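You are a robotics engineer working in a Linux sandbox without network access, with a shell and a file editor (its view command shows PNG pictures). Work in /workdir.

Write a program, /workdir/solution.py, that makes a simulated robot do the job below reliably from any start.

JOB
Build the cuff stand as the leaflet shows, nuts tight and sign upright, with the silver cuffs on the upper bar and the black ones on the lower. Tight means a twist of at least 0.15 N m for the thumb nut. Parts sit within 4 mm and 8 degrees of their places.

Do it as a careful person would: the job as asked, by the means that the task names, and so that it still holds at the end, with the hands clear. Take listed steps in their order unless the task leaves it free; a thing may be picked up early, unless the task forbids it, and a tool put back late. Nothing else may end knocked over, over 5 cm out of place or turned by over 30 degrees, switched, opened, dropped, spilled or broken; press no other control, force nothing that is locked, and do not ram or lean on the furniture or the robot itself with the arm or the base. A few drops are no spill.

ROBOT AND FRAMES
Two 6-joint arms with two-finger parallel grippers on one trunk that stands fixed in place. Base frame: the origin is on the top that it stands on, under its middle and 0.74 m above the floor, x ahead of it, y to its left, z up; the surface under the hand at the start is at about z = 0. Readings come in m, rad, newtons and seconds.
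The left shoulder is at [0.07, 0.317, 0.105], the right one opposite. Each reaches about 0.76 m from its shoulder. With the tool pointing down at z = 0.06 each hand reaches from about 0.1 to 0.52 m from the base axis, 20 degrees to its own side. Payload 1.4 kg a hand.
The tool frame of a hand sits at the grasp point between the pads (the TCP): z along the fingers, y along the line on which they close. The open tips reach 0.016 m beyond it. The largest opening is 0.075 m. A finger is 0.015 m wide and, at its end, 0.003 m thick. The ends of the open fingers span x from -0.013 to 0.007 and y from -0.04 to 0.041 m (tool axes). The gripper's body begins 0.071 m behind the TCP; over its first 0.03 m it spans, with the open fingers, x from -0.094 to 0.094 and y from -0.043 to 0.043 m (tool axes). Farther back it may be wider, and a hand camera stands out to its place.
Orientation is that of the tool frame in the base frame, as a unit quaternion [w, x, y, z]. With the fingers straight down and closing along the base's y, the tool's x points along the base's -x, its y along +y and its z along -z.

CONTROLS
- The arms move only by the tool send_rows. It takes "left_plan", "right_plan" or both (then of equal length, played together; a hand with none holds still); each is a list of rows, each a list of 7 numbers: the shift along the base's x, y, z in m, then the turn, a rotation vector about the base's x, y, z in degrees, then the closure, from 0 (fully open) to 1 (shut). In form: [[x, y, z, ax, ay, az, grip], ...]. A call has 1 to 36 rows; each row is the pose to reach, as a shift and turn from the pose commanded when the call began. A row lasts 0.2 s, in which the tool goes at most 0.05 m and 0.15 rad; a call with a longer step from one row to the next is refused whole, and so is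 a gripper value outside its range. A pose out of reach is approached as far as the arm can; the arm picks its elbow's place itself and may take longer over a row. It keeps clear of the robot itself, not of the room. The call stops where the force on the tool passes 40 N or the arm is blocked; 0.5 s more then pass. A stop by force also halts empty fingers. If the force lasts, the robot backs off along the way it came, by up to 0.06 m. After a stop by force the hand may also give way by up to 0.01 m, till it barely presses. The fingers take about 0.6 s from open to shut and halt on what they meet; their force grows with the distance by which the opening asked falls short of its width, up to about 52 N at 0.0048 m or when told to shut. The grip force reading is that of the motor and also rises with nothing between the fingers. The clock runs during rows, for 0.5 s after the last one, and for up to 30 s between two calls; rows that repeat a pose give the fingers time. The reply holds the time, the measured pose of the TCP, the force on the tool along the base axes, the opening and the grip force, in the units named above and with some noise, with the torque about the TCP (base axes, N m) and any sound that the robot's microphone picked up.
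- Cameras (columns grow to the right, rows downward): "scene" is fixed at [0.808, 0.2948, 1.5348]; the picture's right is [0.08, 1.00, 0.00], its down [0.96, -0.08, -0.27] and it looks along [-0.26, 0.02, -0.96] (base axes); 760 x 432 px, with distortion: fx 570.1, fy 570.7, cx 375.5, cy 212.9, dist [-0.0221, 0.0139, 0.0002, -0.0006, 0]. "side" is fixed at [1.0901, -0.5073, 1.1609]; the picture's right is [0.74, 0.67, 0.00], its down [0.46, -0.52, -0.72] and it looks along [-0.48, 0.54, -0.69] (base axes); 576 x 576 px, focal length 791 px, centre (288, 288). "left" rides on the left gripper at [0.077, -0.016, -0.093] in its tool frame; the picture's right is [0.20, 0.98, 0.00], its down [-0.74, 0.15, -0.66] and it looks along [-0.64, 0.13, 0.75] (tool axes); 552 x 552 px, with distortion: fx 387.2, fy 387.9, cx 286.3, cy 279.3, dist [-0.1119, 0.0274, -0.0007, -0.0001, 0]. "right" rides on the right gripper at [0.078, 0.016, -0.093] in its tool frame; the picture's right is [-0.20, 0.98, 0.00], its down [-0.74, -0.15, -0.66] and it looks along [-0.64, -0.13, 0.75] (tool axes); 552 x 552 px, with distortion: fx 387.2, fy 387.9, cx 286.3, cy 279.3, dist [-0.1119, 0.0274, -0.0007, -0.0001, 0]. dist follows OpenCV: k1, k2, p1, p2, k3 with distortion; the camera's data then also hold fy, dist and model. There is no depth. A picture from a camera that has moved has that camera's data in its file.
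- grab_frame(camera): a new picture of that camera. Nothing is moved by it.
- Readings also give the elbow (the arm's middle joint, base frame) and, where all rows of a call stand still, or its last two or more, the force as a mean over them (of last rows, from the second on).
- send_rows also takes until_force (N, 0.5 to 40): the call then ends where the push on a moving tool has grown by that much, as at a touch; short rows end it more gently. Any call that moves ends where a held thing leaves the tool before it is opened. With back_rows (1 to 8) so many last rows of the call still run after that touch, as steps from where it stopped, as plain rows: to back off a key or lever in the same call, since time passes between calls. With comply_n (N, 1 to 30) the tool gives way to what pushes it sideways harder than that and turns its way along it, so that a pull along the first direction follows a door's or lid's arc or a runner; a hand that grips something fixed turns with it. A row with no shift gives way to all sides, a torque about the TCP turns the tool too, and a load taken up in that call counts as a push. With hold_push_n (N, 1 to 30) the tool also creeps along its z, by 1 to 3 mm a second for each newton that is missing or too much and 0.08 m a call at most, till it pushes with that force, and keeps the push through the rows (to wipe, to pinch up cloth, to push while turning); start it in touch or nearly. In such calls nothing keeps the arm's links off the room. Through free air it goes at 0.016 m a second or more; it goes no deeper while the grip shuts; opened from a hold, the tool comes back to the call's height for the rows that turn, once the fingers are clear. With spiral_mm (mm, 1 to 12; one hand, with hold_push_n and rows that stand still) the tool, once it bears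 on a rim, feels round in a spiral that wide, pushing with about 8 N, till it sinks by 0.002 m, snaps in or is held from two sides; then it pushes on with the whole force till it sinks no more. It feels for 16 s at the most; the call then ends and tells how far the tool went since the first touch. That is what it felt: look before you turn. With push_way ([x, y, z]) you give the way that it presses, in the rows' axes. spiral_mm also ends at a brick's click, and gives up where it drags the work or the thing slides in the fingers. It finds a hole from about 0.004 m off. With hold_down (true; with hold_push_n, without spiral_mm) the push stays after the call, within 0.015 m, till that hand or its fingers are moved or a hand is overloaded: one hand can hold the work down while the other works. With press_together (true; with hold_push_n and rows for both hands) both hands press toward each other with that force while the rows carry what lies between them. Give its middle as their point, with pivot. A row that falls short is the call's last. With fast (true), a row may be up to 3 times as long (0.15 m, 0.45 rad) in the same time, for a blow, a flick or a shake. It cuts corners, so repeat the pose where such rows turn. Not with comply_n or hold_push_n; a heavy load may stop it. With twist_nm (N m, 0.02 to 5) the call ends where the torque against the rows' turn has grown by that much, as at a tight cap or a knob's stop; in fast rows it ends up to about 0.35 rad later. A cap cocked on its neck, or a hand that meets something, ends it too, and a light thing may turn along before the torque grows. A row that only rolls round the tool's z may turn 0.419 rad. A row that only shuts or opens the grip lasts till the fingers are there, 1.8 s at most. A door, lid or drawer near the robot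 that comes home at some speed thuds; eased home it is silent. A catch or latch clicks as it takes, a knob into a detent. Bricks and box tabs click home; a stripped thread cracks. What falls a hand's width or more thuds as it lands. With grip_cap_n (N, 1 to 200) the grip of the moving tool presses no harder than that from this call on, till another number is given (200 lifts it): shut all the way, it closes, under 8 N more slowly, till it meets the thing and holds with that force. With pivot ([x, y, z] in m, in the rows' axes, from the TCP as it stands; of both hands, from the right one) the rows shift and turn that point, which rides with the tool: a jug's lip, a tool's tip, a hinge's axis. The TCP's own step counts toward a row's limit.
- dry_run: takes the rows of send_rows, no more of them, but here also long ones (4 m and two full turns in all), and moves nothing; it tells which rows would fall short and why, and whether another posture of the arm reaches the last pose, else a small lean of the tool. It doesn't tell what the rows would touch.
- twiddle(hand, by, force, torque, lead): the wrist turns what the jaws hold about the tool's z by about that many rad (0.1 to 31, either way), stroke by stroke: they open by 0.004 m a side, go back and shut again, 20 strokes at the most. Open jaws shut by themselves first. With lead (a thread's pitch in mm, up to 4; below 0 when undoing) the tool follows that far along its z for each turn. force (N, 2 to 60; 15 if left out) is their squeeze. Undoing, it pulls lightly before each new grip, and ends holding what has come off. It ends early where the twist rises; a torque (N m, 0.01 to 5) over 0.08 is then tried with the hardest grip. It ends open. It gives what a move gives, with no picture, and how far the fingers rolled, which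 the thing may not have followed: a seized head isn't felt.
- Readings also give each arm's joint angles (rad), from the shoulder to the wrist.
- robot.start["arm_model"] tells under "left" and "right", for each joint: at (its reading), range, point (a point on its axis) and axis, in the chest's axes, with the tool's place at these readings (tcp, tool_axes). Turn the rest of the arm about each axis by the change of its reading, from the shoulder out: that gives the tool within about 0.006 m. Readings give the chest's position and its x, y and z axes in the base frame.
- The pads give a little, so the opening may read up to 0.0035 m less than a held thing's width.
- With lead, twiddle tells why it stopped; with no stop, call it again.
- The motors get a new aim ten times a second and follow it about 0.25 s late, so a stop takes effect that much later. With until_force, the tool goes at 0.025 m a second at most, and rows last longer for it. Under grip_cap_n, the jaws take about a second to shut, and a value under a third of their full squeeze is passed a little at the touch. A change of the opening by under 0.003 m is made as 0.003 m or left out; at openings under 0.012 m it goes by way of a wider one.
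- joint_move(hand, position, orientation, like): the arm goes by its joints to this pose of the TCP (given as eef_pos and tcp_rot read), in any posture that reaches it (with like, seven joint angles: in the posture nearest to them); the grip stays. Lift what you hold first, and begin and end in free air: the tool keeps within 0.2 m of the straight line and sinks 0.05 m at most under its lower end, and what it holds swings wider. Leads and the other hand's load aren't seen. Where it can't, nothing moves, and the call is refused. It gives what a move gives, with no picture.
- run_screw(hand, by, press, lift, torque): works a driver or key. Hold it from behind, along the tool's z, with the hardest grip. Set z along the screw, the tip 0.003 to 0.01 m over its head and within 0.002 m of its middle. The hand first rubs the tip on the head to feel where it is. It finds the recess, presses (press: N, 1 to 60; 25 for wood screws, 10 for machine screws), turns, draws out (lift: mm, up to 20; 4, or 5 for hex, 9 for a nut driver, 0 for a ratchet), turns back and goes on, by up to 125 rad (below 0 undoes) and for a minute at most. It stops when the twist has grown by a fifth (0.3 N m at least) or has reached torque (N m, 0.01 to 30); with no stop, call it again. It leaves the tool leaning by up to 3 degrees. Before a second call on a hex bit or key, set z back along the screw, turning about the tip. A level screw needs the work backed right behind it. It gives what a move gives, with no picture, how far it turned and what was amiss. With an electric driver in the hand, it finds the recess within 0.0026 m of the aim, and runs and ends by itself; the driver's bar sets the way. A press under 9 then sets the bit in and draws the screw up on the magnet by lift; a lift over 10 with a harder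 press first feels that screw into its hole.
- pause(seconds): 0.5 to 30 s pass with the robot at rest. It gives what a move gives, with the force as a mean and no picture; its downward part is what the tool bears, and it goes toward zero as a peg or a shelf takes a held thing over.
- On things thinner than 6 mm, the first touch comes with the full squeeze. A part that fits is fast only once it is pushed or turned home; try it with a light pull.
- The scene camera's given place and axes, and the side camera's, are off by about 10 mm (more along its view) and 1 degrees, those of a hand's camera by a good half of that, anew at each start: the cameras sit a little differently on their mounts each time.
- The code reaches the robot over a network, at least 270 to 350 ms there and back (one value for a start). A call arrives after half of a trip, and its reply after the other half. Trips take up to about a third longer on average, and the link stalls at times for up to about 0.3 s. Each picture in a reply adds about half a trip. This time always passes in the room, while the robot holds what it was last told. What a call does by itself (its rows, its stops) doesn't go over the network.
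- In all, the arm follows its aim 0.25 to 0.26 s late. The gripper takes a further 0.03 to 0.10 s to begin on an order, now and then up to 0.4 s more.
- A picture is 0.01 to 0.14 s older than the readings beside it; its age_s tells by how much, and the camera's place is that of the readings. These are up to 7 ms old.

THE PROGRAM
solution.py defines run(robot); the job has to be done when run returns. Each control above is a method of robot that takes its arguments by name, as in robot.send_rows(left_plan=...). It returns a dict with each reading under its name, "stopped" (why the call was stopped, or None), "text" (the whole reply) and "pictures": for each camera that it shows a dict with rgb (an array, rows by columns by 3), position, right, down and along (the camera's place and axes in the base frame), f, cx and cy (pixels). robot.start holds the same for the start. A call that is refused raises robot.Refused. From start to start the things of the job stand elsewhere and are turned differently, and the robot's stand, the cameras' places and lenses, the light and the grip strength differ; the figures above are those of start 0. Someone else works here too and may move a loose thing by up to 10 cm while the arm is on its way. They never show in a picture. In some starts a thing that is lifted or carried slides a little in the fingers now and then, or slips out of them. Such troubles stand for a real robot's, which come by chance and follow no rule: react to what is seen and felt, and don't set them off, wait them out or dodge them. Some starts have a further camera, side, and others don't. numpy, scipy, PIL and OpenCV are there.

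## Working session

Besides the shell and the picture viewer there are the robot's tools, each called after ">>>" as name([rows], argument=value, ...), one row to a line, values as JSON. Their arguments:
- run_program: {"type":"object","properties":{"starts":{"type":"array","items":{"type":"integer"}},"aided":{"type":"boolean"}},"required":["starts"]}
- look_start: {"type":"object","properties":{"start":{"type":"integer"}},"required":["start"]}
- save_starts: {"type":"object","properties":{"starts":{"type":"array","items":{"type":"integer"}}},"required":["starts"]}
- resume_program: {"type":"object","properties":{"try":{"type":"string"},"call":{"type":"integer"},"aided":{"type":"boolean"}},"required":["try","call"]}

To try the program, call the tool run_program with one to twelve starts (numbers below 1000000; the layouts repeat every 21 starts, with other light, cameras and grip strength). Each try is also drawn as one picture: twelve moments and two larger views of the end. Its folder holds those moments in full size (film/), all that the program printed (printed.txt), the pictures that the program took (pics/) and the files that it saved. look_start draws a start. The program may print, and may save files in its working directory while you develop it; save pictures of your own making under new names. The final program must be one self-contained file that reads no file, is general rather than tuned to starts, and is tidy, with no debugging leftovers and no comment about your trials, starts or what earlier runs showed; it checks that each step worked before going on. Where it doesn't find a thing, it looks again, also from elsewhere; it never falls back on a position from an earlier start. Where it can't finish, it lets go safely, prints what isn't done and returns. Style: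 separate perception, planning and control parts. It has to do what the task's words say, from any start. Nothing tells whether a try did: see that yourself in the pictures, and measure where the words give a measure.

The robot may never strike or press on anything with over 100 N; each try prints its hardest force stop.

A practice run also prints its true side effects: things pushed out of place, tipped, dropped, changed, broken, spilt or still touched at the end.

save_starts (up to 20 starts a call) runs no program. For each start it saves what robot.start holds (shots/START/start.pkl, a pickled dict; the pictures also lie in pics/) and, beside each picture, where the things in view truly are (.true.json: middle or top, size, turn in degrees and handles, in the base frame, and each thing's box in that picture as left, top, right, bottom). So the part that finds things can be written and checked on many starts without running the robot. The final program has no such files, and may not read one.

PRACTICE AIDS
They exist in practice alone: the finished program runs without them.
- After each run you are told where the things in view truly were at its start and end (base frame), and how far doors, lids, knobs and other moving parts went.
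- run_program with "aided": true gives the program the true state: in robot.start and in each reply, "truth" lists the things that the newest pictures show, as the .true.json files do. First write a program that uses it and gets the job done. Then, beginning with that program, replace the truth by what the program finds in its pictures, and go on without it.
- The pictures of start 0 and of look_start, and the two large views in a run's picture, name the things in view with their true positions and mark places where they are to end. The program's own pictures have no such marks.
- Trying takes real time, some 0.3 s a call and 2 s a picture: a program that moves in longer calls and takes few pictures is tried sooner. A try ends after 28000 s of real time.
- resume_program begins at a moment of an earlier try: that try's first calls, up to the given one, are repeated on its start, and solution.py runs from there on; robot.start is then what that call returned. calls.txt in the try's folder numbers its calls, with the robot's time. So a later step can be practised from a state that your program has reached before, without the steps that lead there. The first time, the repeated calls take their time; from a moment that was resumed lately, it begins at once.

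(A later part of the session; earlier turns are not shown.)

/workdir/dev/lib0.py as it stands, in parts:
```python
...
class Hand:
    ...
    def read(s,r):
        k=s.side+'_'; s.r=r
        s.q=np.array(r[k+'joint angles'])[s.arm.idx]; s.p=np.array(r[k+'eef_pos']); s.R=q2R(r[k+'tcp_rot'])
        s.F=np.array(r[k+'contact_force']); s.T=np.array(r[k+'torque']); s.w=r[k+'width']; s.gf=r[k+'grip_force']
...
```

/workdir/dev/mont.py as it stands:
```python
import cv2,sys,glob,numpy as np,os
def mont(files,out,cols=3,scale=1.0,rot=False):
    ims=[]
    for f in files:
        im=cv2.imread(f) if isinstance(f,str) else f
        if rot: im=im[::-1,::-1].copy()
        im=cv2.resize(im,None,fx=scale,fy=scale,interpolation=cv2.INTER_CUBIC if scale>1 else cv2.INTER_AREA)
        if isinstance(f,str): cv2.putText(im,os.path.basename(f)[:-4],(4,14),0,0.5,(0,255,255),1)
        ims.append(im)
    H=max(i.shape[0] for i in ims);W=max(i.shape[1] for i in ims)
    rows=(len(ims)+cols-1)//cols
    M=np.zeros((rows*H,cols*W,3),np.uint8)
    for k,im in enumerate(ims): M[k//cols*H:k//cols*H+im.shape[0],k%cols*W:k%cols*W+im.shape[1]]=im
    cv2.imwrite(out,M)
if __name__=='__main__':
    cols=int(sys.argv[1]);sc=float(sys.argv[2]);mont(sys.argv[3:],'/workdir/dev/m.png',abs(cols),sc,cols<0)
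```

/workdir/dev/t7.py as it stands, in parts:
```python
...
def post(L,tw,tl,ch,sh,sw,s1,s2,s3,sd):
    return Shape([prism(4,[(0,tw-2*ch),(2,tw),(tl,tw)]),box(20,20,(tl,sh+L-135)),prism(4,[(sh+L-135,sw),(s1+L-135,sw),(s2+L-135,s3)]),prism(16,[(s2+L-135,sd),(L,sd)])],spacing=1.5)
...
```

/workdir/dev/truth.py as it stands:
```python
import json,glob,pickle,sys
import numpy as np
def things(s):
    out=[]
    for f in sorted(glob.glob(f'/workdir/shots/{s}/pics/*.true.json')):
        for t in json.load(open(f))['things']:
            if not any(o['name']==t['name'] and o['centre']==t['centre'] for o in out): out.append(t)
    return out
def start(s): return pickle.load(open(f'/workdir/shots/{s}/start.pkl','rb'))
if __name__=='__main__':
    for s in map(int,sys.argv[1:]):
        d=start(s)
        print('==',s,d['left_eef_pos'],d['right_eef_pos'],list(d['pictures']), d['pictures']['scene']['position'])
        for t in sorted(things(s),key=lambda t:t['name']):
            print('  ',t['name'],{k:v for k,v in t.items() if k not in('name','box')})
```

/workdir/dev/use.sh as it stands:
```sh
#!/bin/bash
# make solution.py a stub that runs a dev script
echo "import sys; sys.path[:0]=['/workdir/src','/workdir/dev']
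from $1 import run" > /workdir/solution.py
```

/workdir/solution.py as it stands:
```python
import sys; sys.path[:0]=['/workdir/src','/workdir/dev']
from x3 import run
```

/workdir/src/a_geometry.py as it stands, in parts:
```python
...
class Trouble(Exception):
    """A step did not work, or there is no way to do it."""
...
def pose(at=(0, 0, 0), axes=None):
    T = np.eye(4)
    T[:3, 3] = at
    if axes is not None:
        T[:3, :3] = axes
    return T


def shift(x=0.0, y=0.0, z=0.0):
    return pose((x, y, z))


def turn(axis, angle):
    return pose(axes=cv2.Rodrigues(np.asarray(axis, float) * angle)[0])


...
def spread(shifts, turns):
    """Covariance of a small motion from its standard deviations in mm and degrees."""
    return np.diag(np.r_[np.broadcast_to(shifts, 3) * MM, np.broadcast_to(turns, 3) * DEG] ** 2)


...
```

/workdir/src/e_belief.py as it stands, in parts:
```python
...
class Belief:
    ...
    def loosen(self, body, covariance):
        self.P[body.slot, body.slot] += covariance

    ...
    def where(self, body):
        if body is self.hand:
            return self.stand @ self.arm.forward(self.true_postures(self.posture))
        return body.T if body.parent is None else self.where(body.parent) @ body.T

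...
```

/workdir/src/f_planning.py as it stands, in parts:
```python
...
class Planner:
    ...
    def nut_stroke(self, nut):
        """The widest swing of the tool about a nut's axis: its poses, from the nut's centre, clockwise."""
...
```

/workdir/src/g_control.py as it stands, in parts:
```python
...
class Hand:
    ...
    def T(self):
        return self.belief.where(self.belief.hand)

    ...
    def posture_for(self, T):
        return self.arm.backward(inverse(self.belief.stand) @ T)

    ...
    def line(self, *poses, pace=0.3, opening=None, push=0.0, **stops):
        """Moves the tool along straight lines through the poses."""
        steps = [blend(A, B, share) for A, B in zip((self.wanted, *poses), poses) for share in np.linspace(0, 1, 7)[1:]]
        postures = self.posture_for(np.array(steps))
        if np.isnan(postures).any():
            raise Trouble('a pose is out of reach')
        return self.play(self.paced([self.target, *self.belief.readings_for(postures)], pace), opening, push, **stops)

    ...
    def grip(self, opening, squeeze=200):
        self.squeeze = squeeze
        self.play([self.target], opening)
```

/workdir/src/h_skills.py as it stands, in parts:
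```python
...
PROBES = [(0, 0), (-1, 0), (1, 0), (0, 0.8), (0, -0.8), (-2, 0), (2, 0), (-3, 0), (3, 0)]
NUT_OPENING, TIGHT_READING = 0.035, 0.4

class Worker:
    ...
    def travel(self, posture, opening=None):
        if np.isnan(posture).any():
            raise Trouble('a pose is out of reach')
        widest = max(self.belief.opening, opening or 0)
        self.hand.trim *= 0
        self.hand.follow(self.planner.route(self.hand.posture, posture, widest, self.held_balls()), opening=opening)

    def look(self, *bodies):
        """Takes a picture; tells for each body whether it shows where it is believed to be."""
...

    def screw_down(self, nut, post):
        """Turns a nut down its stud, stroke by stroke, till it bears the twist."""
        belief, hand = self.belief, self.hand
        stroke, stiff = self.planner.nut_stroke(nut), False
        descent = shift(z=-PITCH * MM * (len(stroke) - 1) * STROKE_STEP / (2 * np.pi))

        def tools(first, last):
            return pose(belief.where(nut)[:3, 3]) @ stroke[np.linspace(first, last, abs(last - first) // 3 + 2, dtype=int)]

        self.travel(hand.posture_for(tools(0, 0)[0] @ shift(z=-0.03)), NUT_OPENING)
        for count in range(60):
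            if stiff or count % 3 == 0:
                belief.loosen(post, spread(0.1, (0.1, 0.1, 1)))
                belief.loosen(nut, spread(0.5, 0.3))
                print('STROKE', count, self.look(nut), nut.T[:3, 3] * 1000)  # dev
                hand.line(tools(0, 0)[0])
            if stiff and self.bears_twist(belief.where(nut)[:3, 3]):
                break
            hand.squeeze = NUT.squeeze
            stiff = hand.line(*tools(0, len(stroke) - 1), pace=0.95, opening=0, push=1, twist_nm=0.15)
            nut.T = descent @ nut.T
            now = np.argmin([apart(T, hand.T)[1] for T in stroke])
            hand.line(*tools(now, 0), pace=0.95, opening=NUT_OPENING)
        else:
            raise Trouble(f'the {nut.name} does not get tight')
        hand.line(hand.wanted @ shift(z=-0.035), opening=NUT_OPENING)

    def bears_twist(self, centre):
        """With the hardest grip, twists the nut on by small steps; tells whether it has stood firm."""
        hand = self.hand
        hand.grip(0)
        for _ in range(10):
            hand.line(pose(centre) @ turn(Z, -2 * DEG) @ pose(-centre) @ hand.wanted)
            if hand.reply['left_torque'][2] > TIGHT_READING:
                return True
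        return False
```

```bash
cd /workdir; grep -E "STROKE|  > " runs/026_start13/printed.txt | sed -n 18,110p | cut -c1-210
```

```text
     > 4 rows t 419.8 trail [ 1.3 -0.9  0.3] [ 0.2  0.2 -0.3  0.1 -0.1  0.3] F [2.5, -0.4, 0.5] T [0.0, -0.01, 0.05] w 0.0338 0.1
     > 18 rows t 424.3 trail [-0.1  0.5 -0.4] [ 0.3  0.2 -0.2  0.1  0.9  0.7] F [-3.0, -2.3, -0.8] T [0.05, 0.06, 0.08] w 0.0221 26.0
     > 18 rows t 428.8 trail [ 1.1 -1.5  0.7] [ 0.2  0.1 -0.4  0.2 -0.3  0.1] F [-4.4, 1.2, -3.2] T [-0.05, -0.01, -0.04] w 0.035 0.0
     > 18 rows t 433.7 trail [-0.8  0.7 -0.5] [ 0.3 -0.2  0.3 -0.3  0.9  0.8] F [-2.9, -1.9, -1.0] T [0.05, 0.03, 0.09] w 0.0221 28.5
     > 18 rows t 438.2 trail [ 0.9 -0.8 -0.4] [ 0.   0.1 -0.  -0.2 -0.2 -0.4] F [-3.4, 0.5, -0.9] T [-0.04, 0.04, -0.01] w 0.035 0.0
     > 18 rows t 445.1 trail [-0.9  1.1 -1.5] [ 0.4 -0.1  0.3 -0.3  1.3  1. ] F [-1.3, -1.6, -0.8] T [0.13, -0.05, 0.07] w 0.0223 29.5
     > 18 rows t 449.6 trail [ 1.5 -2.3 -0.4] [ 0.3  0.2 -0.1 -0.1 -0.3  0.1] F [-4.1, 0.3, -1.7] T [-0.06, 0.02, -0.01] w 0.0353 0.1
STROKE 3 [np.True_] [  0.06   1.08 116.5 ]
     > 2 rows t 452.0 trail [ 1.3 -2.  -0.2] [ 0.3 -0.   0.  -0.3 -0.2 -0. ] F [-3.4, 0.9, -1.8] T [-0.05, 0.01, -0.03] w 0.0353 0.1
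     > 18 rows t 457.7 trail [-0.8  1.3 -0.6] [ 0.1 -0.3  0.3 -0.4  0.8  0.6] F [-0.6, -1.2, 1.9] T [0.08, 0.0, 0.1] w 0.0223 28.7
     > 18 rows t 462.2 trail [ 0.7 -1.1 -0.3] [ 0.2  0.1  0.  -0.1 -0.  -0.1] F [-5.2, 1.2, -3.2] T [-0.16, -0.03, -0.04] w 0.0353 0.1
     > 18 rows t 467.5 trail [-0.8  2.  -1.2] [-0.2  0.1  0.1 -0.1  0.4  0.1] F [-3.7, -2.7, 0.0] T [0.1, -0.06, 0.11] w 0.0223 29.4
     > 18 rows t 472.1 trail [ 1.2 -0.7 -0.6] [ 0.1  0.2 -0.  -0.1  0.   0.1] F [-5.2, 1.1, -3.7] T [-0.08, 0.01, -0.02] w 0.0353 0.0
     > 18 rows t 477.4 trail [-0.3  1.1 -0.9] [ 0.2  0.1 -0.  -0.   0.9  0.6] F [1.5, -0.8, 0.9] T [0.06, -0.01, 0.08] w 0.0226 30.2
     > 18 rows t 481.9 trail [ 1.  -1.5 -0.5] [ 0.4  0.1  0.1 -0.2  0.1  0.2] F [-3.4, 1.3, -3.5] T [-0.07, -0.04, -0.03] w 0.0346 0.0
STROKE 6 [np.True_] [  0.1    0.95 115.54]
     > 2 rows t 484.1 trail [ 1.6 -2.2  0.5] [ 0.5  0.3 -0.3  0.2  0.1  0.4] F [-3.3, 1.5, -3.2] T [-0.05, 0.02, -0.04] w 0.0346 0.1
     > 18 rows t 489.4 trail [ 0.5  1.  -0.2] [ 0.1  0.1 -0.  -0.2  0.6  0.5] F [-3.1, -2.7, -1.1] T [0.06, -0.06, 0.07] w 0.0228 27.5
     > 18 rows t 494.0 trail [ 1.3 -1.  -0.3] [ 0.1  0.1 -0.1 -0.2 -0.3 -0.2] F [-0.2, 1.1, 0.1] T [-0.05, 0.01, -0.06] w 0.0348 0.0
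     > 18 rows t 498.9 trail [-0.4  0.9 -0.7] [ 0.1 -0.   0.1 -0.2  0.7  0.7] F [-2.9, -1.8, -3.5] T [0.11, 0.0, 0.1] w 0.0228 27.3
     > 18 rows t 503.4 trail [ 1.2 -0.9  0.4] [ 0.  -0.1 -0.1 -0.3 -0.3 -0.4] F [-4.5, 0.8, -2.4] T [-0.06, -0.06, -0.04] w 0.0348 0.1
     > 18 rows t 507.9 trail [-0.4 -0.6 -0.4] [ 0.5 -0.5  0.5 -0.6  0.9  1. ] F [-4.0, -1.7, 1.2] T [0.06, 0.06, 0.12] w 0.0228 30.0
     > 18 rows t 512.5 trail [ 1.2 -1.1  0.1] [ 0.2  0.  -0.  -0.2 -0.  -0.1] F [-4.7, 1.3, -3.6] T [-0.11, 0.02, -0.05] w 0.0348 0.1
STROKE 9 [np.True_] [  0.13   0.79 114.69]
     > 2 rows t 514.9 trail [ 0.4 -1.5 -0.1] [ 0.2 -0.  -0.  -0.  -0.2 -0. ] F [3.6, 0.1, 1.8] T [-0.07, 0.02, 0.02] w 0.0348 0.0
     > 18 rows t 519.9 trail [-0.7  0.9  0.4] [-0.  -0.3  0.2 -0.3  0.5  0.8] F [-4.5, -3.0, -1.6] T [0.04, -0.03, 0.11] w 0.0228 27.1
     > 18 rows t 524.4 trail [ 0.5 -1.7  0.8] [ 0.1 -0.1 -0.2  0.  -0.4 -0.1] F [-4.4, 1.0, -3.0] T [-0.04, -0.03, -0.01] w 0.0348 0.0
     > 18 rows t 529.0 trail [-0.4  1.1 -0.1] [-0.  -0.   0.  -0.1  0.4  0.5] F [-2.7, -2.3, -1.6] T [0.03, 0.01, 0.11] w 0.0223 25.8
     > 18 rows t 533.6 trail [ 0.  -0.7 -0.4] [-0.  -0.2  0.2 -0.3 -0.3 -0.3] F [-5.9, 1.3, -3.4] T [-0.09, -0.04, -0.08] w 0.0353 0.1
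     > 18 rows t 539.3 trail [-0.6  1.5 -0.6] [ 0.1  0.1 -0.1  0.   0.9  0.6] F [-3.1, -2.4, 1.0] T [0.09, -0.01, 0.06] w 0.0221 30.3
     > 18 rows t 543.8 trail [ 1.5 -0.9 -0.9] [ 0.1  0.1  0.1 -0.4 -0.1 -0.3] F [-4.1, 1.9, -2.8] T [-0.03, -0.02, -0.05] w 0.0353 0.0
STROKE 12 [np.True_] [  0.11   0.65 113.81]
     > 2 rows t 546.1 trail [ 1.8 -0.8 -0.8] [ 0.1  0.1  0.1 -0.5 -0.  -0.4] F [-3.3, 1.5, -3.1] T [-0.06, -0.05, -0.05] w 0.0353 0.0
     > 18 rows t 553.0 trail [-0.8  1.5 -1. ] [ 0.1 -0.1  0.2 -0.2  0.9  0.6] F [-2.2, -2.5, 0.8] T [0.06, -0.06, 0.09] w 0.0223 30.3
     > 18 rows t 557.5 trail [ 0.6 -1.1 -0.3] [-0.1 -0.1  0.1 -0.3 -0.5 -0.3] F [-3.7, 0.8, -2.2] T [-0.06, -0.02, -0.03] w 0.0353 0.1
     > 18 rows t 563.2 trail [-0.8  1.3 -0.9] [ 0.4 -0.   0.1 -0.1  1.4  0.7] F [-2.7, -1.7, -2.6] T [0.09, 0.05, 0.12] w 0.0223 29.7
     > 18 rows t 567.7 trail [ 0.2 -1.7 -0.6] [ 0.2 -0.1  0.1 -0.1 -0.3 -0.1] F [-4.0, 1.1, -3.1] T [-0.05, -0.01, -0.01] w 0.0353 0.0
     > 18 rows t 573.0 trail [-1.1  1.6 -1. ] [ 0.1 -0.1  0.2 -0.2  0.9  0.4] F [-3.5, -2.1, -1.6] T [0.11, 0.01, 0.06] w 0.0223 29.4
     > 18 rows t 577.7 trail [ 0.2 -0.8  0.4] [ 0.1 -0.  -0.1  0.  -0.2 -0.1] F [-5.1, 1.7, -3.8] T [-0.09, -0.05, -0.06] w 0.0353 0.0
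STROKE 15 [np.True_] [  0.3    0.47 112.87]
     > 2 rows t 579.9 trail [ 0.6 -0.8  0.1] [ 0.1  0.1 -0.2  0.1 -0.1  0.2] F [-2.5, 0.4, -0.7] T [-0.07, -0.03, -0.03] w 0.0353 0.0
     > 18 rows t 584.8 trail [-1.1  2.1 -0.6] [ 0.   0.  -0.   0.1  1.   0.4] F [-3.7, -2.3, -2.6] T [0.17, 0.02, 0.11] w 0.0223 29.2
     > 18 rows t 589.3 trail [-0.4 -1.   0.6] [ 0.  -0.2  0.  -0.  -0.3 -0.2] F [-2.8, 0.0, -1.1] T [-0.04, 0.05, 0.01] w 0.0353 0.0
     > 18 rows t 594.6 trail [ 0.   1.7 -0. ] [ 0.1  0.1 -0.1 -0.1  0.7  0.3] F [-3.6, -3.6, -0.4] T [0.09, -0.02, 0.09] w 0.0221 28.6
     > 18 rows t 599.2 trail [ 0.9 -1.1 -0.8] [ 0.2  0.2 -0.  -0.1 -0.1  0.1] F [-3.8, 1.9, -2.9] T [0.0, -0.02, -0.05] w 0.0353 0.1
     > 18 rows t 604.5 trail [-1.9  2.2 -1. ] [-0.1 -0.   0.1  0.1  0.9  0.7] F [-2.3, -1.6, -2.1] T [0.06, -0.01, 0.11] w 0.0223 29.2
     > 18 rows t 609.1 trail [ 0.3 -1.2 -0.3] [ 0.1 -0.1  0.1 -0.2 -0.3 -0.2] F [-3.1, 0.7, -3.0] T [-0.07, 0.0, -0.06] w 0.0353 0.1
STROKE 18 [np.True_] [  0.26   0.39 112.22]
     > 2 rows t 611.5 trail [ 0.5 -1.2 -0.7] [ 0.1 -0.1  0.2 -0.3 -0.3 -0.2] F [-3.5, 1.0, -1.8] T [-0.07, 0.01, -0.03] w 0.0353 0.0
     > 18 rows t 616.9 trail [-2.2  1.9 -0.6] [ 0.1 -0.2  0.2  0.1  1.2  0.7] F [2.5, 0.0, -0.3] T [0.15, 0.01, 0.17] w 0.0223 29.1
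     > 18 rows t 621.4 trail [ 1.8 -1.5  0.1] [ 0.2  0.4 -0.5  0.1 -0.3  0. ] F [-4.6, 0.7, -3.2] T [-0.02, 0.0, -0.04] w 0.0353 0.1
     > 18 rows t 626.7 trail [ 0.8  1.1 -0.6] [ 0.1 -0.1  0.3 -0.8  0.8  1.9] F [-3.0, -3.4, -0.5] T [0.03, -0.05, 0.39] w 0.0228 30.8
     > 18 rows t 631.2 trail [ 0.9 -1.3  0.2] [ 0.1  0.1 -0.2  0.  -0.3 -0.1] F [-4.2, 0.4, -3.8] T [-0.06, 0.0, -0.05] w 0.0348 0.1
     > 18 rows t 637.8 trail [ 0.1  1.2 -0.4] [ 0.1 -0.2  0.3 -0.7  0.9  2. ] F [-3.0, -2.8, 0.3] T [0.04, -0.02, 0.32] w 0.0228 31.7
     > 18 rows t 642.3 trail [ 1.1 -1.2 -0.1] [ 0.2  0.1 -0.1 -0.2 -0.1 -0.3] F [-3.4, 1.0, -3.2] T [-0.05, -0.03, -0.04] w 0.0348 0.1
STROKE 21 [np.True_] [  0.24   0.3  111.62]
     > 2 rows t 644.6 trail [2.3 0.4 0.6] [-0.1  0.3 -0.5 -0.1 -0.1 -0.2] F [-3.3, -0.5, -2.2] T [0.0, -0.06, 0.01] w 0.0348 0.1
     > 18 rows t 649.9 trail [-0.9  1.4 -0.1] [-0.1 -0.5  0.5 -0.7  0.7  1.6] F [-2.1, -2.7, 0.6] T [0.08, -0.08, 0.35] w 0.0228 29.1
     > 18 rows t 654.4 trail [-0.  -1.8  0.2] [ 0.3 -0.1 -0.   0.1 -0.2  0.2] F [-4.7, 1.7, -3.2] T [-0.04, -0.04, -0.02] w 0.0348 0.2
     > 18 rows t 659.3 trail [ 0.9  1.2 -0. ] [ 0.2 -0.   0.1 -0.6  0.9  1.8] F [-2.0, -3.2, -3.1] T [0.0, -0.08, 0.33] w 0.0221 27.8
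     > 18 rows t 663.8 trail [ 0.7 -0.5  0.5] [ 0.1 -0.  -0.1 -0.1 -0.1 -0.3] F [-4.9, 0.1, -3.2] T [0.0, -0.03, -0.01] w 0.035 0.0
     > 18 rows t 670.1 trail [ 1.  -0.2  0.4] [ 0.6 -0.3  0.2 -0.8  1.4  2.6] F [-1.0, -1.4, -0.3] T [0.01, -0.01, 0.28] w 0.0221 29.4
     > 18 rows t 674.7 trail [0.7 0.4 0.9] [ 0.1 -0.2  0.1 -0.3  0.2 -0.3] F [-6.2, 1.6, -3.7] T [-0.05, -0.04, -0.06] w 0.035 0.1
STROKE 24 [np.True_] [  0.31   0.25 111.2 ]
     > 2 rows t 677.0 trail [ 0.6 -0.4 -0.3] [ 0.2  0.2 -0.1  0.1  0.2  0. ] F [-4.3, 0.5, -2.0] T [0.01, -0.03, 0.01] w 0.035 0.1
     > 18 rows t 681.8 trail [ 0.7  1.3 -0.1] [ 0.1  0.2 -0.2 -0.2  0.6  0.8] F [-2.6, -2.3, -1.8] T [0.09, -0.04, 0.12] w 0.0226 27.3
     > 18 rows t 686.3 trail [-0.  -1.2  0.2] [ 0.3 -0.   0.   0.1  0.2  0.4] F [-4.1, 3.5, -2.1] T [0.01, -0.02, -0.03] w 0.0355 0.1
     > 18 rows t 691.6 trail [0.5 1.1 0.5] [-0.  -0.3  0.3 -0.8  0.6  1.9] F [-0.3, -2.0, -1.1] T [0.1, -0.01, 0.38] w 0.0226 30.5
     > 18 rows t 696.2 trail [0.6 0.4 0.2] [ 0.   0.  -0.  -0.2  0.2 -0.3] F [-3.9, 0.6, -1.8] T [-0.02, -0.01, -0.05] w 0.0346 0.1
     > 18 rows t 700.6 trail [0.6 1.5 0.5] [-0.1 -0.1  0.1 -0.6  0.6  2. ] F [-2.2, -3.0, -2.2] T [0.06, -0.07, 0.34] w 0.0226 28.2
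     > 18 rows t 705.2 trail [ 1.1 -0.5  0.5] [ 0.2 -0.1  0.  -0.3  0.2 -0.2] F [-4.3, 1.9, -1.6] T [-0.08, 0.05, -0.03] w 0.0346 0.0
STROKE 27 [np.True_] [ -0.19  -0.31 110.72]
     > 2 rows t 707.5 trail [ 1.5 -0.7  0.4] [ 0.3 -0.1  0.1 -0.4  0.2 -0. ] F [3.0, 0.5, 2.6] T [-0.05, 0.03, -0.05] w 0.0346 0.0
     > 18 rows t 713.1 trail [1.1 1.6 0.6] [-0.  -0.1  0.1 -0.8  0.7  2. ] F [-2.7, -2.8, -0.2] T [0.01, -0.04, 0.39] w 0.0226 31.8
     > 18 rows t 717.7 trail [ 1.6 -2.3  0.9] [ 0.4  0.1 -0.3 -0.  -0.1  0. ] F [-4.7, 0.8, -2.4] T [-0.08, -0.04, -0.05] w 0.0346 0.1
     > 18 rows t 723.4 trail [-0.   1.9  0.9] [-0.1 -0.  -0.2 -0.2  0.7  1.6] F [-2.8, -3.2, -2.0] T [0.08, -0.03, 0.37] w 0.0226 27.4
     > 18 rows t 727.9 trail [0.5 0.6 1. ] [ 0.1 -0.5  0.4 -0.6  0.3 -0.4] F [-4.8, 1.7, -1.2] T [-0.05, -0.02, -0.02] w 0.0346 0.0
     > 18 rows t 733.6 trail [0.7 1.6 0.9] [-0.2 -0.4  0.3 -0.9  0.3  1.5] F [-1.6, -3.3, -0.8] T [0.01, -0.03, 0.35] w 0.0226 28.0
     > 18 rows t 738.1 trail [ 0.6 -0.5  1.2] [ 0.1 -0.  -0.2  0.   0.1 -0.3] F [-4.9, 1.2, -4.4] T [-0.06, -0.01, -0.1] w 0.0355 0.0
STROKE 30 [np.True_] [ -0.23  -0.08 110.85]
     > 2 rows t 740.5 trail [ 0.4 -0.8  1.1] [ 0.3  0.2 -0.4  0.4  0.2  0.1] F [-4.9, 1.2, -3.3] T [-0.01, -0.04, -0.03] w 0.0355 0.0
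     > 18 rows t 746.2 trail [0.4 0.7 0.5] [ 0.3 -0.  -0.1 -0.3  1.   2. ] F [0.9, -0.9, 2.0] T [0.05, -0.01, 0.39] w 0.0223 30.0
     > 18 rows t 750.8 trail [ 0.2 -0.7  0.6] [ 0.3 -0.3  0.2 -0.2  0.2  0. ] F [-4.5, 1.5, -1.6] T [-0.03, 0.0, -0.04] w 0.0355 0.0
     > 18 rows t 756.5 trail [0.6 1.4 0.7] [ 0.1  0.2 -0.3 -0.2  0.8  1.9] F [-1.6, -2.8, -2.7] T [0.06, 0.0, 0.38] w 0.0226 30.2
     > 18 rows t 761.0 trail [ 0.8 -0.6  0.5] [ 0.1 -0.1 -0.  -0.2  0.  -0.1] F [-4.6, 2.0, -2.4] T [-0.05, -0.01, -0.03] w 0.0355 0.1
     > 18 rows t 765.9 trail [1.7 1.2 0.6] [ 0.  -0.3  0.3 -1.   0.5  1.5] F [-0.7, -1.6, 0.3] T [0.04, -0.06, 0.28] w 0.0221 28.0
     > 18 rows t 770.9 trail [-1.6  0.8  0.9] [ 0.  -0.3  0.1  0.2  0.4 -0.1] F [2.3, 0.5, 3.7] T [0.0, 0.04, -0.03] w 0.0358 0.0
STROKE 33 [np.True_] [  0.93   0.63 110.79]
     > 2 rows t 773.2 trail [-0.9  1.5  0.4] [-0.2  0.1 -0.1  0.3  0.3 -0.1] F [-4.4, 0.7, -2.1] T [0.09, 0.04, 0.0] w 0.0358 0.0
     > 18 rows t 778.1 trail [-0.5  0.9 -0.6] [-0.3 -0.   0.2 -0.2  0.1  1.1] F [-1.7, -2.5, -2.4] T [0.07, -0.04, 0.22] w 0.0221 27.7
     > 18 rows t 782.6 trail [-0.   0.3  0.5] [-0.  -0.  -0.1  0.1  0.1 -0. ] F [-4.0, 1.3, -2.6] T [-0.1, -0.04, -0.06] w 0.035 0.3
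     > 18 rows t 788.2 trail [0.2 0.7 0.2] [ 0.   0.2 -0.2  0.   0.4  1. ] F [2.4, 1.6, 5.8] T [0.05, 0.14, 0.19] w 0.0221 29.7
     > 18 rows t 792.8 trail [ 1.1 -0.8  1. ] [ 0.1 -0.1 -0.2 -0.1 -0.1 -0.2] F [-5.1, 1.5, -3.2] T [0.0, -0.05, -0.05] w 0.035 0.2
```

```bash
cd /workdir; ls runs/026_start13; tail -30 runs/026_start13/calls.txt | cut -c1-200; ls runs/025_start13
```

```text
calls.txt
ck_0209.pkl
film
film.png
pics
printed.txt
solution.py
v_190.pkl
v_195.pkl
v_197.pkl
v_200.pkl
v_203.pkl
v_208.pkl
v_211.pkl
v_219.pkl
v_227.pkl
v_235.pkl
v_243.pkl
v_251.pkl
v_259.pkl
v_267.pkl
v_275.pkl
v_283.pkl
v_291.pkl
v_299.pkl
v_307.pkl
v_315.pkl
v_323.pkl
v_331.pkl
v_339.pkl
v_347.pkl
v_355.pkl
v_363.pkl
341 932.9 s send_rows
342 937.5 s send_rows
343 942.4 s send_rows
344 946.9 s send_rows
345 951.4 s send_rows
346 956.0 s send_rows
347 956.4 s grab_frame
348 958.3 s send_rows
349 962.8 s send_rows
350 967.5 s send_rows
351 972.8 s send_rows
352 977.3 s send_rows
353 982.6 s send_rows
354 987.2 s send_rows
355 987.6 s grab_frame
356 989.4 s send_rows
357 993.9 s send_rows
358 998.4 s send_rows
359 1003.3 s send_rows
360 1007.9 s send_rows
361 1012.8 s send_rows
362 1017.3 s send_rows
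363 1017.7 s grab_frame
364 1019.6 s send_rows
365 1024.1 s send_rows
366 1028.6 s send_rows
367 1033.1 s send_rows
368 1037.7 s send_rows
369 1042.6 s send_rows
370 1047.1 s send_rows
calls.txt
ck_0330.pkl
ck_0342.pkl
ck_0354.pkl
film
film.png
pics
printed.txt
solution.py
v_319.pkl
v_328.pkl
v_331.pkl
v_340.pkl
v_343.pkl
v_352.pkl
v_355.pkl
```

```bash
cd /workdir
grep -E "PIC|see (silver|black)" runs/018_start13/printed.txt | head -60 | cut -c1-160; ls runs; python3 dev/truth.py 13
```

```text
    PIC 3
    PIC 5
    PIC 7
    PIC 9
    PIC 11
      see silver False share 0.56 n 180 off [-1.3 -6.8 -0.  -0.1 -0.2 -0.8] sd [4.1 3.5 1.1 0.3 0.4 2.1]
      see silver True share 0.65 n 165 off [ 7.4  3.   3.9  0.3 -0.5  0.9] sd [3.9 4.6 1.5 0.4 0.3 2.1]
    PIC 13
    PIC 15
      see silver True share 0.61 n 184 off [-0.9 -0.4  1.  -0.2 -0.1 -3.6] sd [3.6 3.4 1.1 0.3 0.4 2.1]
    PIC 17
    PIC 19
    PIC 21
      see black True share 0.62 n 180 off [-0.5  0.3 -2.2 -0.2  0.2  0.4] sd [3.6 3.7 1.1 0.3 0.4 2. ]
      see black True share 0.61 n 180 off [ 0.6 -0.6  1.6 -0.2 -0.  -0.2] sd [3.5 3.6 0.7 0.3 0.3 2. ]
    PIC 23
    PIC 25
    PIC 28
    PIC 33
    PIC 41
    PIC 44
    PIC 50
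    PIC 52
    PIC 57
    PIC 60
    PIC 64
    PIC 67
    PIC 73
    PIC 75
    PIC 80
    PIC 82
    PIC 88
    PIC 90
    PIC 93
    PIC 96
    PIC 101
    PIC 104
    PIC 108
    PIC 111
    PIC 113
    PIC 116
    PIC 119
    PIC 122
    PIC 124
002_start1
004_start0
005_start0
006_start0
007_start12
007_start19
007_start3
008_start0
009_start1
010_start1
011_start1
012_start1
013_start1
014_start1
015_start1
016_start1
017_start13
018_start13
019_start13
020_start13
021_start13
022_start13
023_start13
024_start13
025_start13
026_start13
== 13 [0.3994, 0.2971, 0.1183] [0.3986, -0.2974, 0.1309] ['scene', 'right', 'left', 'side'] [0.8229 0.2804 1.2022]
   black polish cuff {'centre': [0.524, 0.191, 0.04], 'size': [0.045, 0.065, 0.062], 'yaw': -94.0, 'tilt': 0, 'foot_top_z': [0.009, 0.071]}
   black polish cuff {'centre': [0.535, 0.094, 0.04], 'size': [0.045, 0.065, 0.062], 'yaw': -34.0, 'tilt': 0, 'foot_top_z': [0.009, 0.071]}
   boxed cuff {'centre': [0.285, -0.295, 0.034], 'size': [0.084, 0.058, 0.068], 'yaw': 180.0, 'tilt': 0, 'foot_top_z': [0.0, 0.068]}
   boxed cuff {'centre': [0.285, -0.39, 0.034], 'size': [0.084, 0.058, 0.068], 'yaw': 180.0, 'tilt': 0, 'foot_top_z': [0.0, 0.068]}
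   cream sign {'centre': [0.502, 0.483, 0.037], 'size': [0.08, 0.003, 0.045], 'yaw': 91.0, 'tilt': 0, 'foot_top_z': [0.014, 0.059]}
   green work board {'centre': [0.408, 0.412, 0.005], 'size': [0.84, 0.34, 0.009], 'yaw': 91.0, 'tilt': 0, 'foot_top_z': [0.0, 0.009]}
   short post {'centre': [0.361, 0.64, 0.019], 'size': [0.02, 0.02, 0.135], 'yaw': -73.0, 'tilt': 90, 'foot_top_z': [0.009, 0.029]}
   sign holder {'centre': [0.502, 0.483, 0.016], 'size': [0.06, 0.04, 0.014], 'yaw': 91.0, 'tilt': 0, 'foot_top_z': [0.009, 0.023]}
   silver cuff {'centre': [0.423, 0.725, 0.04], 'size': [0.045, 0.065, 0.062], 'yaw': 158.0, 'tilt': 0, 'foot_top_z': [0.009, 0.071]}
   silver cuff {'centre': [0.473, 0.822, 0.04], 'size': [0.045, 0.065, 0.062], 'yaw': 37.0, 'tilt': 0, 'foot_top_z': [0.009, 0.071]}
   stand base {'centre': [0.348, 0.412, 0.022], 'size': [0.2, 0.156, 0.026], 'yaw': 91.0, 'tilt': 0, 'foot_top_z': [0.009, 0.035]}
   tall post {'centre': [0.29, 0.682, 0.019], 'size': [0.02, 0.02, 0.22], 'yaw': -15.0, 'tilt': 90, 'foot_top_z': [0.009, 0.029]}
   thumb nut {'centre': [0.557, 0.272, 0.015], 'size': [0.024, 0.023, 0.012], 'yaw': 175.0, 'tilt': 0, 'foot_top_z': [0.009, 0.021]}
   thumb nut {'centre': [0.462, 0.282, 0.015], 'size': [0.024, 0.023, 0.012], 'yaw': 133.0, 'tilt': 0, 'foot_top_z': [0.009, 0.021]}
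   velvet bar {'centre': [0.336, 0.086, 0.032], 'size': [0.228, 0.046, 0.046], 'yaw': 90.0, 'tilt': 0, 'foot_top_z': [0.009, 0.055]}
   velvet bar {'centre': [0.396, 0.142, 0.032], 'size': [0.228, 0.046, 0.046], 'yaw': 91.0, 'tilt': 0, 'foot_top_z': [0.009, 0.055]}
```

```bash
cd /workdir; python3 dev/ov.py 18 2 1.4 11 15 19 21
```

```text
(no output)
```

View /workdir/dev/m.png

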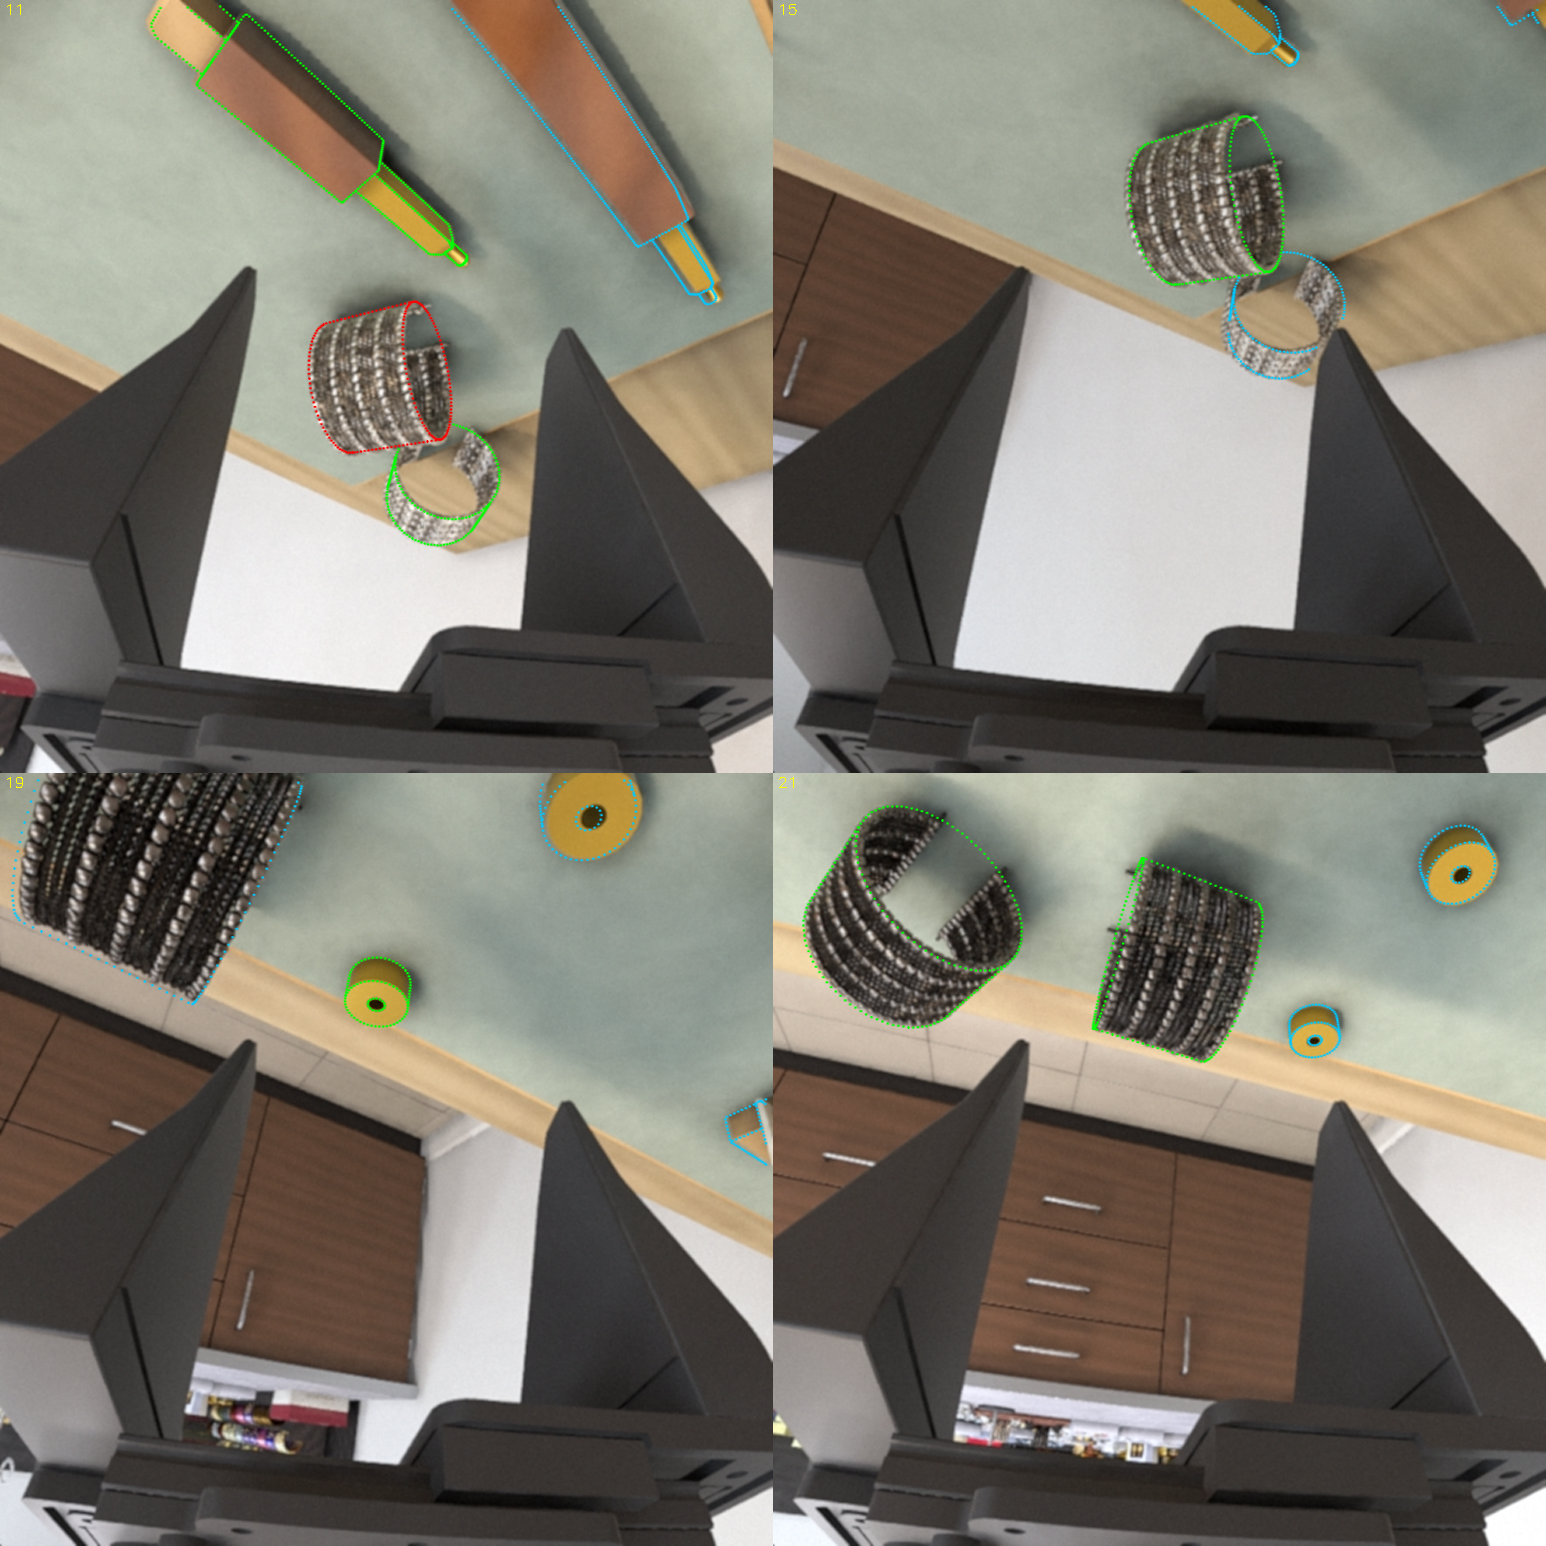

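```bash
cd /workdir; python3 - <<'E'
import re
s=open('src/h_skills.py').read()
i=s.index('    def screw_down')
s=s[:i]+'''    def screw_down(self, nut, post):
        """Turns a nut down its stud, stroke by stroke, till it sits on the bar and bears the twist."""
        belief, hand = self.belief, self.hand
        stroke, twists = self.planner.nut_stroke(nut), []
        descent = shift(z=-PITCH * MM * (len(stroke) - 1) * STROKE_STEP / (2 * np.pi))
        home = (post.kind.body + BAR_WIDTH + NUT_HEIGHT / 2) * MM

        def tools(first, last):
            return pose(belief.where(nut)[:3, 3]) @ stroke[np.linspace(first, last, abs(last - first) // 3 + 2, dtype=int)]

        self.travel(hand.posture_for(tools(0, 0)[0] @ shift(z=-0.03)), NUT_OPENING)
        stiff = False
        for count in range(round(1.5 * THREAD * MM / -descent[2, 3])):
            if stiff or count % 4 == 0:
                belief.loosen(post, spread(0.1, (0.1, 0.1, 1)))
                belief.loosen(nut, spread(0.5, 0.3))
                self.look(nut)
                print('STROKE', count, nut.T[:3, 3] * 1000, home)  # dev
                hand.line(tools(0, 0)[0])
            if stiff and nut.T[2, 3] < home + 0.002 and self.bears_twist(belief.where(nut)[:3, 3], np.median(twists)):
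                break
            hand.squeeze = NUT.squeeze
            hand.line(*tools(0, len(stroke) - 1), pace=0.95, opening=0, push=1)
            twists.append(hand.reply['left_torque'][2])
            stiff = twists[-1] > np.median(twists) + STIFF
            nut.T = nut.T if stiff else descent @ nut.T
            hand.line(*tools(len(stroke) - 1, 0), pace=0.95, opening=NUT_OPENING)
        else:
            raise Trouble(f'the {nut.name} does not get tight')
        hand.line(hand.wanted @ shift(z=-0.035), opening=NUT_OPENING)

    def bears_twist(self, centre, friction):
        """With the hardest grip, twists the nut on by small steps; tells whether it has stood firm."""
        hand = self.hand
        hand.grip(0)
        for _ in range(12):
            hand.line(pose(centre) @ turn(Z, -2 * DEG) @ pose(-centre) @ hand.wanted)
            if hand.reply['left_torque'][2] > friction + TIGHT:
                return True
        hand.grip(NUT_OPENING)
        return False
'''
s=s.replace("NUT_OPENING, TIGHT_READING = 0.035, 0.4","NUT_OPENING, STIFF, TIGHT = 0.035, 0.12, 0.3")
open('src/h_skills.py','w').write(s)
E
dev/use.sh x3
```

```text
(no output)
```

>>> resume_program(try="026_start13", call=209, aided=true)

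```text
start 13: the program ran to its end; ended at 701 s after 97 calls; force stops 0; side effects: none; picture: runs/027_start13/film.png
truly, at the start (base frame, m): stand base middle [0.348, 0.412, 0.022], turned 91.0 degrees; short post middle [0.361, 0.64, 0.019], turned -73.0 degrees; velvet bar middle [0.336, 0.086, 0.032], turned 90.0 degrees; black polish cuff middle [0.524, 0.191, 0.04], turned -94.0 degrees; black polish cuff middle [0.535, 0.094, 0.04], turned -34.0 degrees; tall post middle [0.29, 0.682, 0.019], turned -15.0 degrees; velvet bar middle [0.396, 0.142, 0.032], turned 91.0 degrees; silver cuff middle [0.423, 0.725, 0.04], turned 158.0 degrees; silver cuff middle [0.473, 0.822, 0.04], turned 37.0 degrees; cream sign middle [0.502, 0.483, 0.037], turned 91.0 degrees; thumb nut middle [0.557, 0.272, 0.015], turned 175.0 degrees; thumb nut middle [0.462, 0.282, 0.015], turned 133.0 degrees; boxed cuff middle [0.285, -0.295, 0.034], turned 180.0 degrees; green work board middle [0.408, 0.412, 0.005], turned 91.0 degrees; boxed cuff middle [0.285, -0.39, 0.034], turned 180.0 degrees; sign holder middle [0.502, 0.483, 0.016], turned 91.0 degrees
truly, at the end (base frame, m): stand base middle [0.353, 0.392, 0.022], turned -23.0 degrees; short post middle [0.344, 0.372, 0.084], turned 69.0 degrees; velvet bar middle [0.344, 0.372, 0.118], turned 155.0 degrees; black polish cuff middle [0.524, 0.191, 0.04], turned -94.0 degrees; black polish cuff middle [0.535, 0.093, 0.04], turned -34.0 degrees; tall post middle [0.373, 0.44, 0.126], turned -25.0 degrees; velvet bar middle [0.373, 0.44, 0.203], turned 155.0 degrees; silver cuff middle [0.423, 0.725, 0.04], turned 158.0 degrees; silver cuff middle [0.473, 0.822, 0.04], turned 37.0 degrees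; cream sign middle [0.329, 0.334, 0.048], turned -22.0 degrees; thumb nut middle [0.344, 0.372, 0.147], turned -151.0 degrees; thumb nut middle [0.373, 0.44, 0.238], turned 162.0 degrees; boxed cuff middle [0.285, -0.295, 0.034], turned 180.0 degrees; boxed cuff middle [0.285, -0.39, 0.034], turned 180.0 degrees; green work board middle [0.408, 0.412, 0.005], turned 91.0 degrees; sign holder middle [0.503, 0.483, 0.016], turned 90.0 degrees
0.0228 28.3
     > 2 rows t 692.6 trail [ 0.5  1.1 -0.8] [-0.1 -0.1  0.5 -0.6  0.2  0.2] F [-1.7, -2.6, -3.0] T [-0.01, -0.02, 0.04] w 0.0338 0.0
     > 5 rows t 694.5 trail [ 1.5  2.9 -1. ] [-0.1  0.2  0.2 -0.7  0.5  0.3] F [1.5, -1.0, -3.2] T [0.04, 0.0, 0.05] w 0.0338 0.1
    PIC 304
      see fingers None share 0.94 n 107 off [ 0.  0.  0. -0. -0.  0.] 
      see upper nut True share 0.92 n 102 off [ 0.5 -0.1 -0.8  0.6  0.  -0. ] sd [1.7 1.7 1.6 2.  2.  2.1]
fitted [ 0.4  -0.19 -0.6   0.51  0.04 -0.  ]
     > 1 rows t 696.6 trail [ 1.5  2.9 -0.9] [-0.1  0.1  0.3 -0.8  0.4  0.3] F [0.7, -1.4, -1.6] T [0.04, -0.03, 0.07] w 0.0338 0.0
== CHECKPOINT upper nut call 305 t 696.6
==== STEP upper nut tight
     > 16 rows t 700.8 trail [-1.5 -0.7 -2.8] [-0.7 -1.8  2.7 -2.8 -2.1 -4. ] F [0.1, 0.2, 1.9] T [-0.04, -0.03, -0.02] w 0.0338 0.0 left hand out of reach, approached as far as the arm can: row 16 (row 16: joint 4 at its end (1 is at the shoulder); short by 0.004 m and 0.052 rad)
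Traceback (most recent call last):
  File "/workdir/dev/x3.py", line 8, in run
    try: steps(job,robot,todo)
         ~~~~~^^^^^^^^^^^^^^^^
  File "/workdir/dev/drv.py", line 56, in steps
    print('==== STEP',name,flush=True); f(); job.done.append(name); save(job,robot,name)
                                        ~^^
  File "/workdir/dev/x3.py", line 7, in <lambda>
    if s.kind is NUT: todo.append((s.name+' tight',lambda s=s:job.screw_down(b[s.name],b[s.seat])))
                                                              ~~~~~~~~~~~~~~^^^^^^^^^^^^^^^^^^^^^
  File "/workdir/src/h_skills.py", line 178, in screw_down
    self.travel(hand.posture_for(tools(0, 0)[0] @ shift(z=-0.03)), NUT_OPENING)
    ~~~~~~~~~~~^^^^^^^^^^^^^^^^^^^^^^^^^^^^^^^^^^^^^^^^^^^^^^^^^^^^^^^^^^^^^^^^
  File "/workdir/src/h_skills.py", line 29, in travel
    self.hand.follow(self.planner.route(self.hand.posture, posture, widest, self.held_balls()), opening=opening)
    ~~~~~~~~~~~~~~~~^^^^^^^^^^^^^^^^^^^^^^^^^^^^^^^^^^^^^^^^^^^^^^^^^^^^^^^^^^^^^^^^^^^^^^^^^^^^^^^^^^^^^^^^^^^^
  File "/workdir/src/g_control.py", line 86, in follow
    self.play(np.vstack([self.paced(pair, pace) for pair in zip(corners, corners[1:])]), opening)
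    ~~~~~~~~~^^^^^^^^^^^^^^^^^^^^^^^^^^^^^^^^^^^^^^^^^^^^^^^^^^^^^^^^^^^^^^^^^^^^^^^^^^^^^^^^^^^^
  File "/workdir/src/g_control.py", line 67, in play
    raise Trouble(f"the arm was stopped ({reply['stopped'] or 'out of reach'})")
a_geometry.Trouble: the arm was stopped (out of reach)
```

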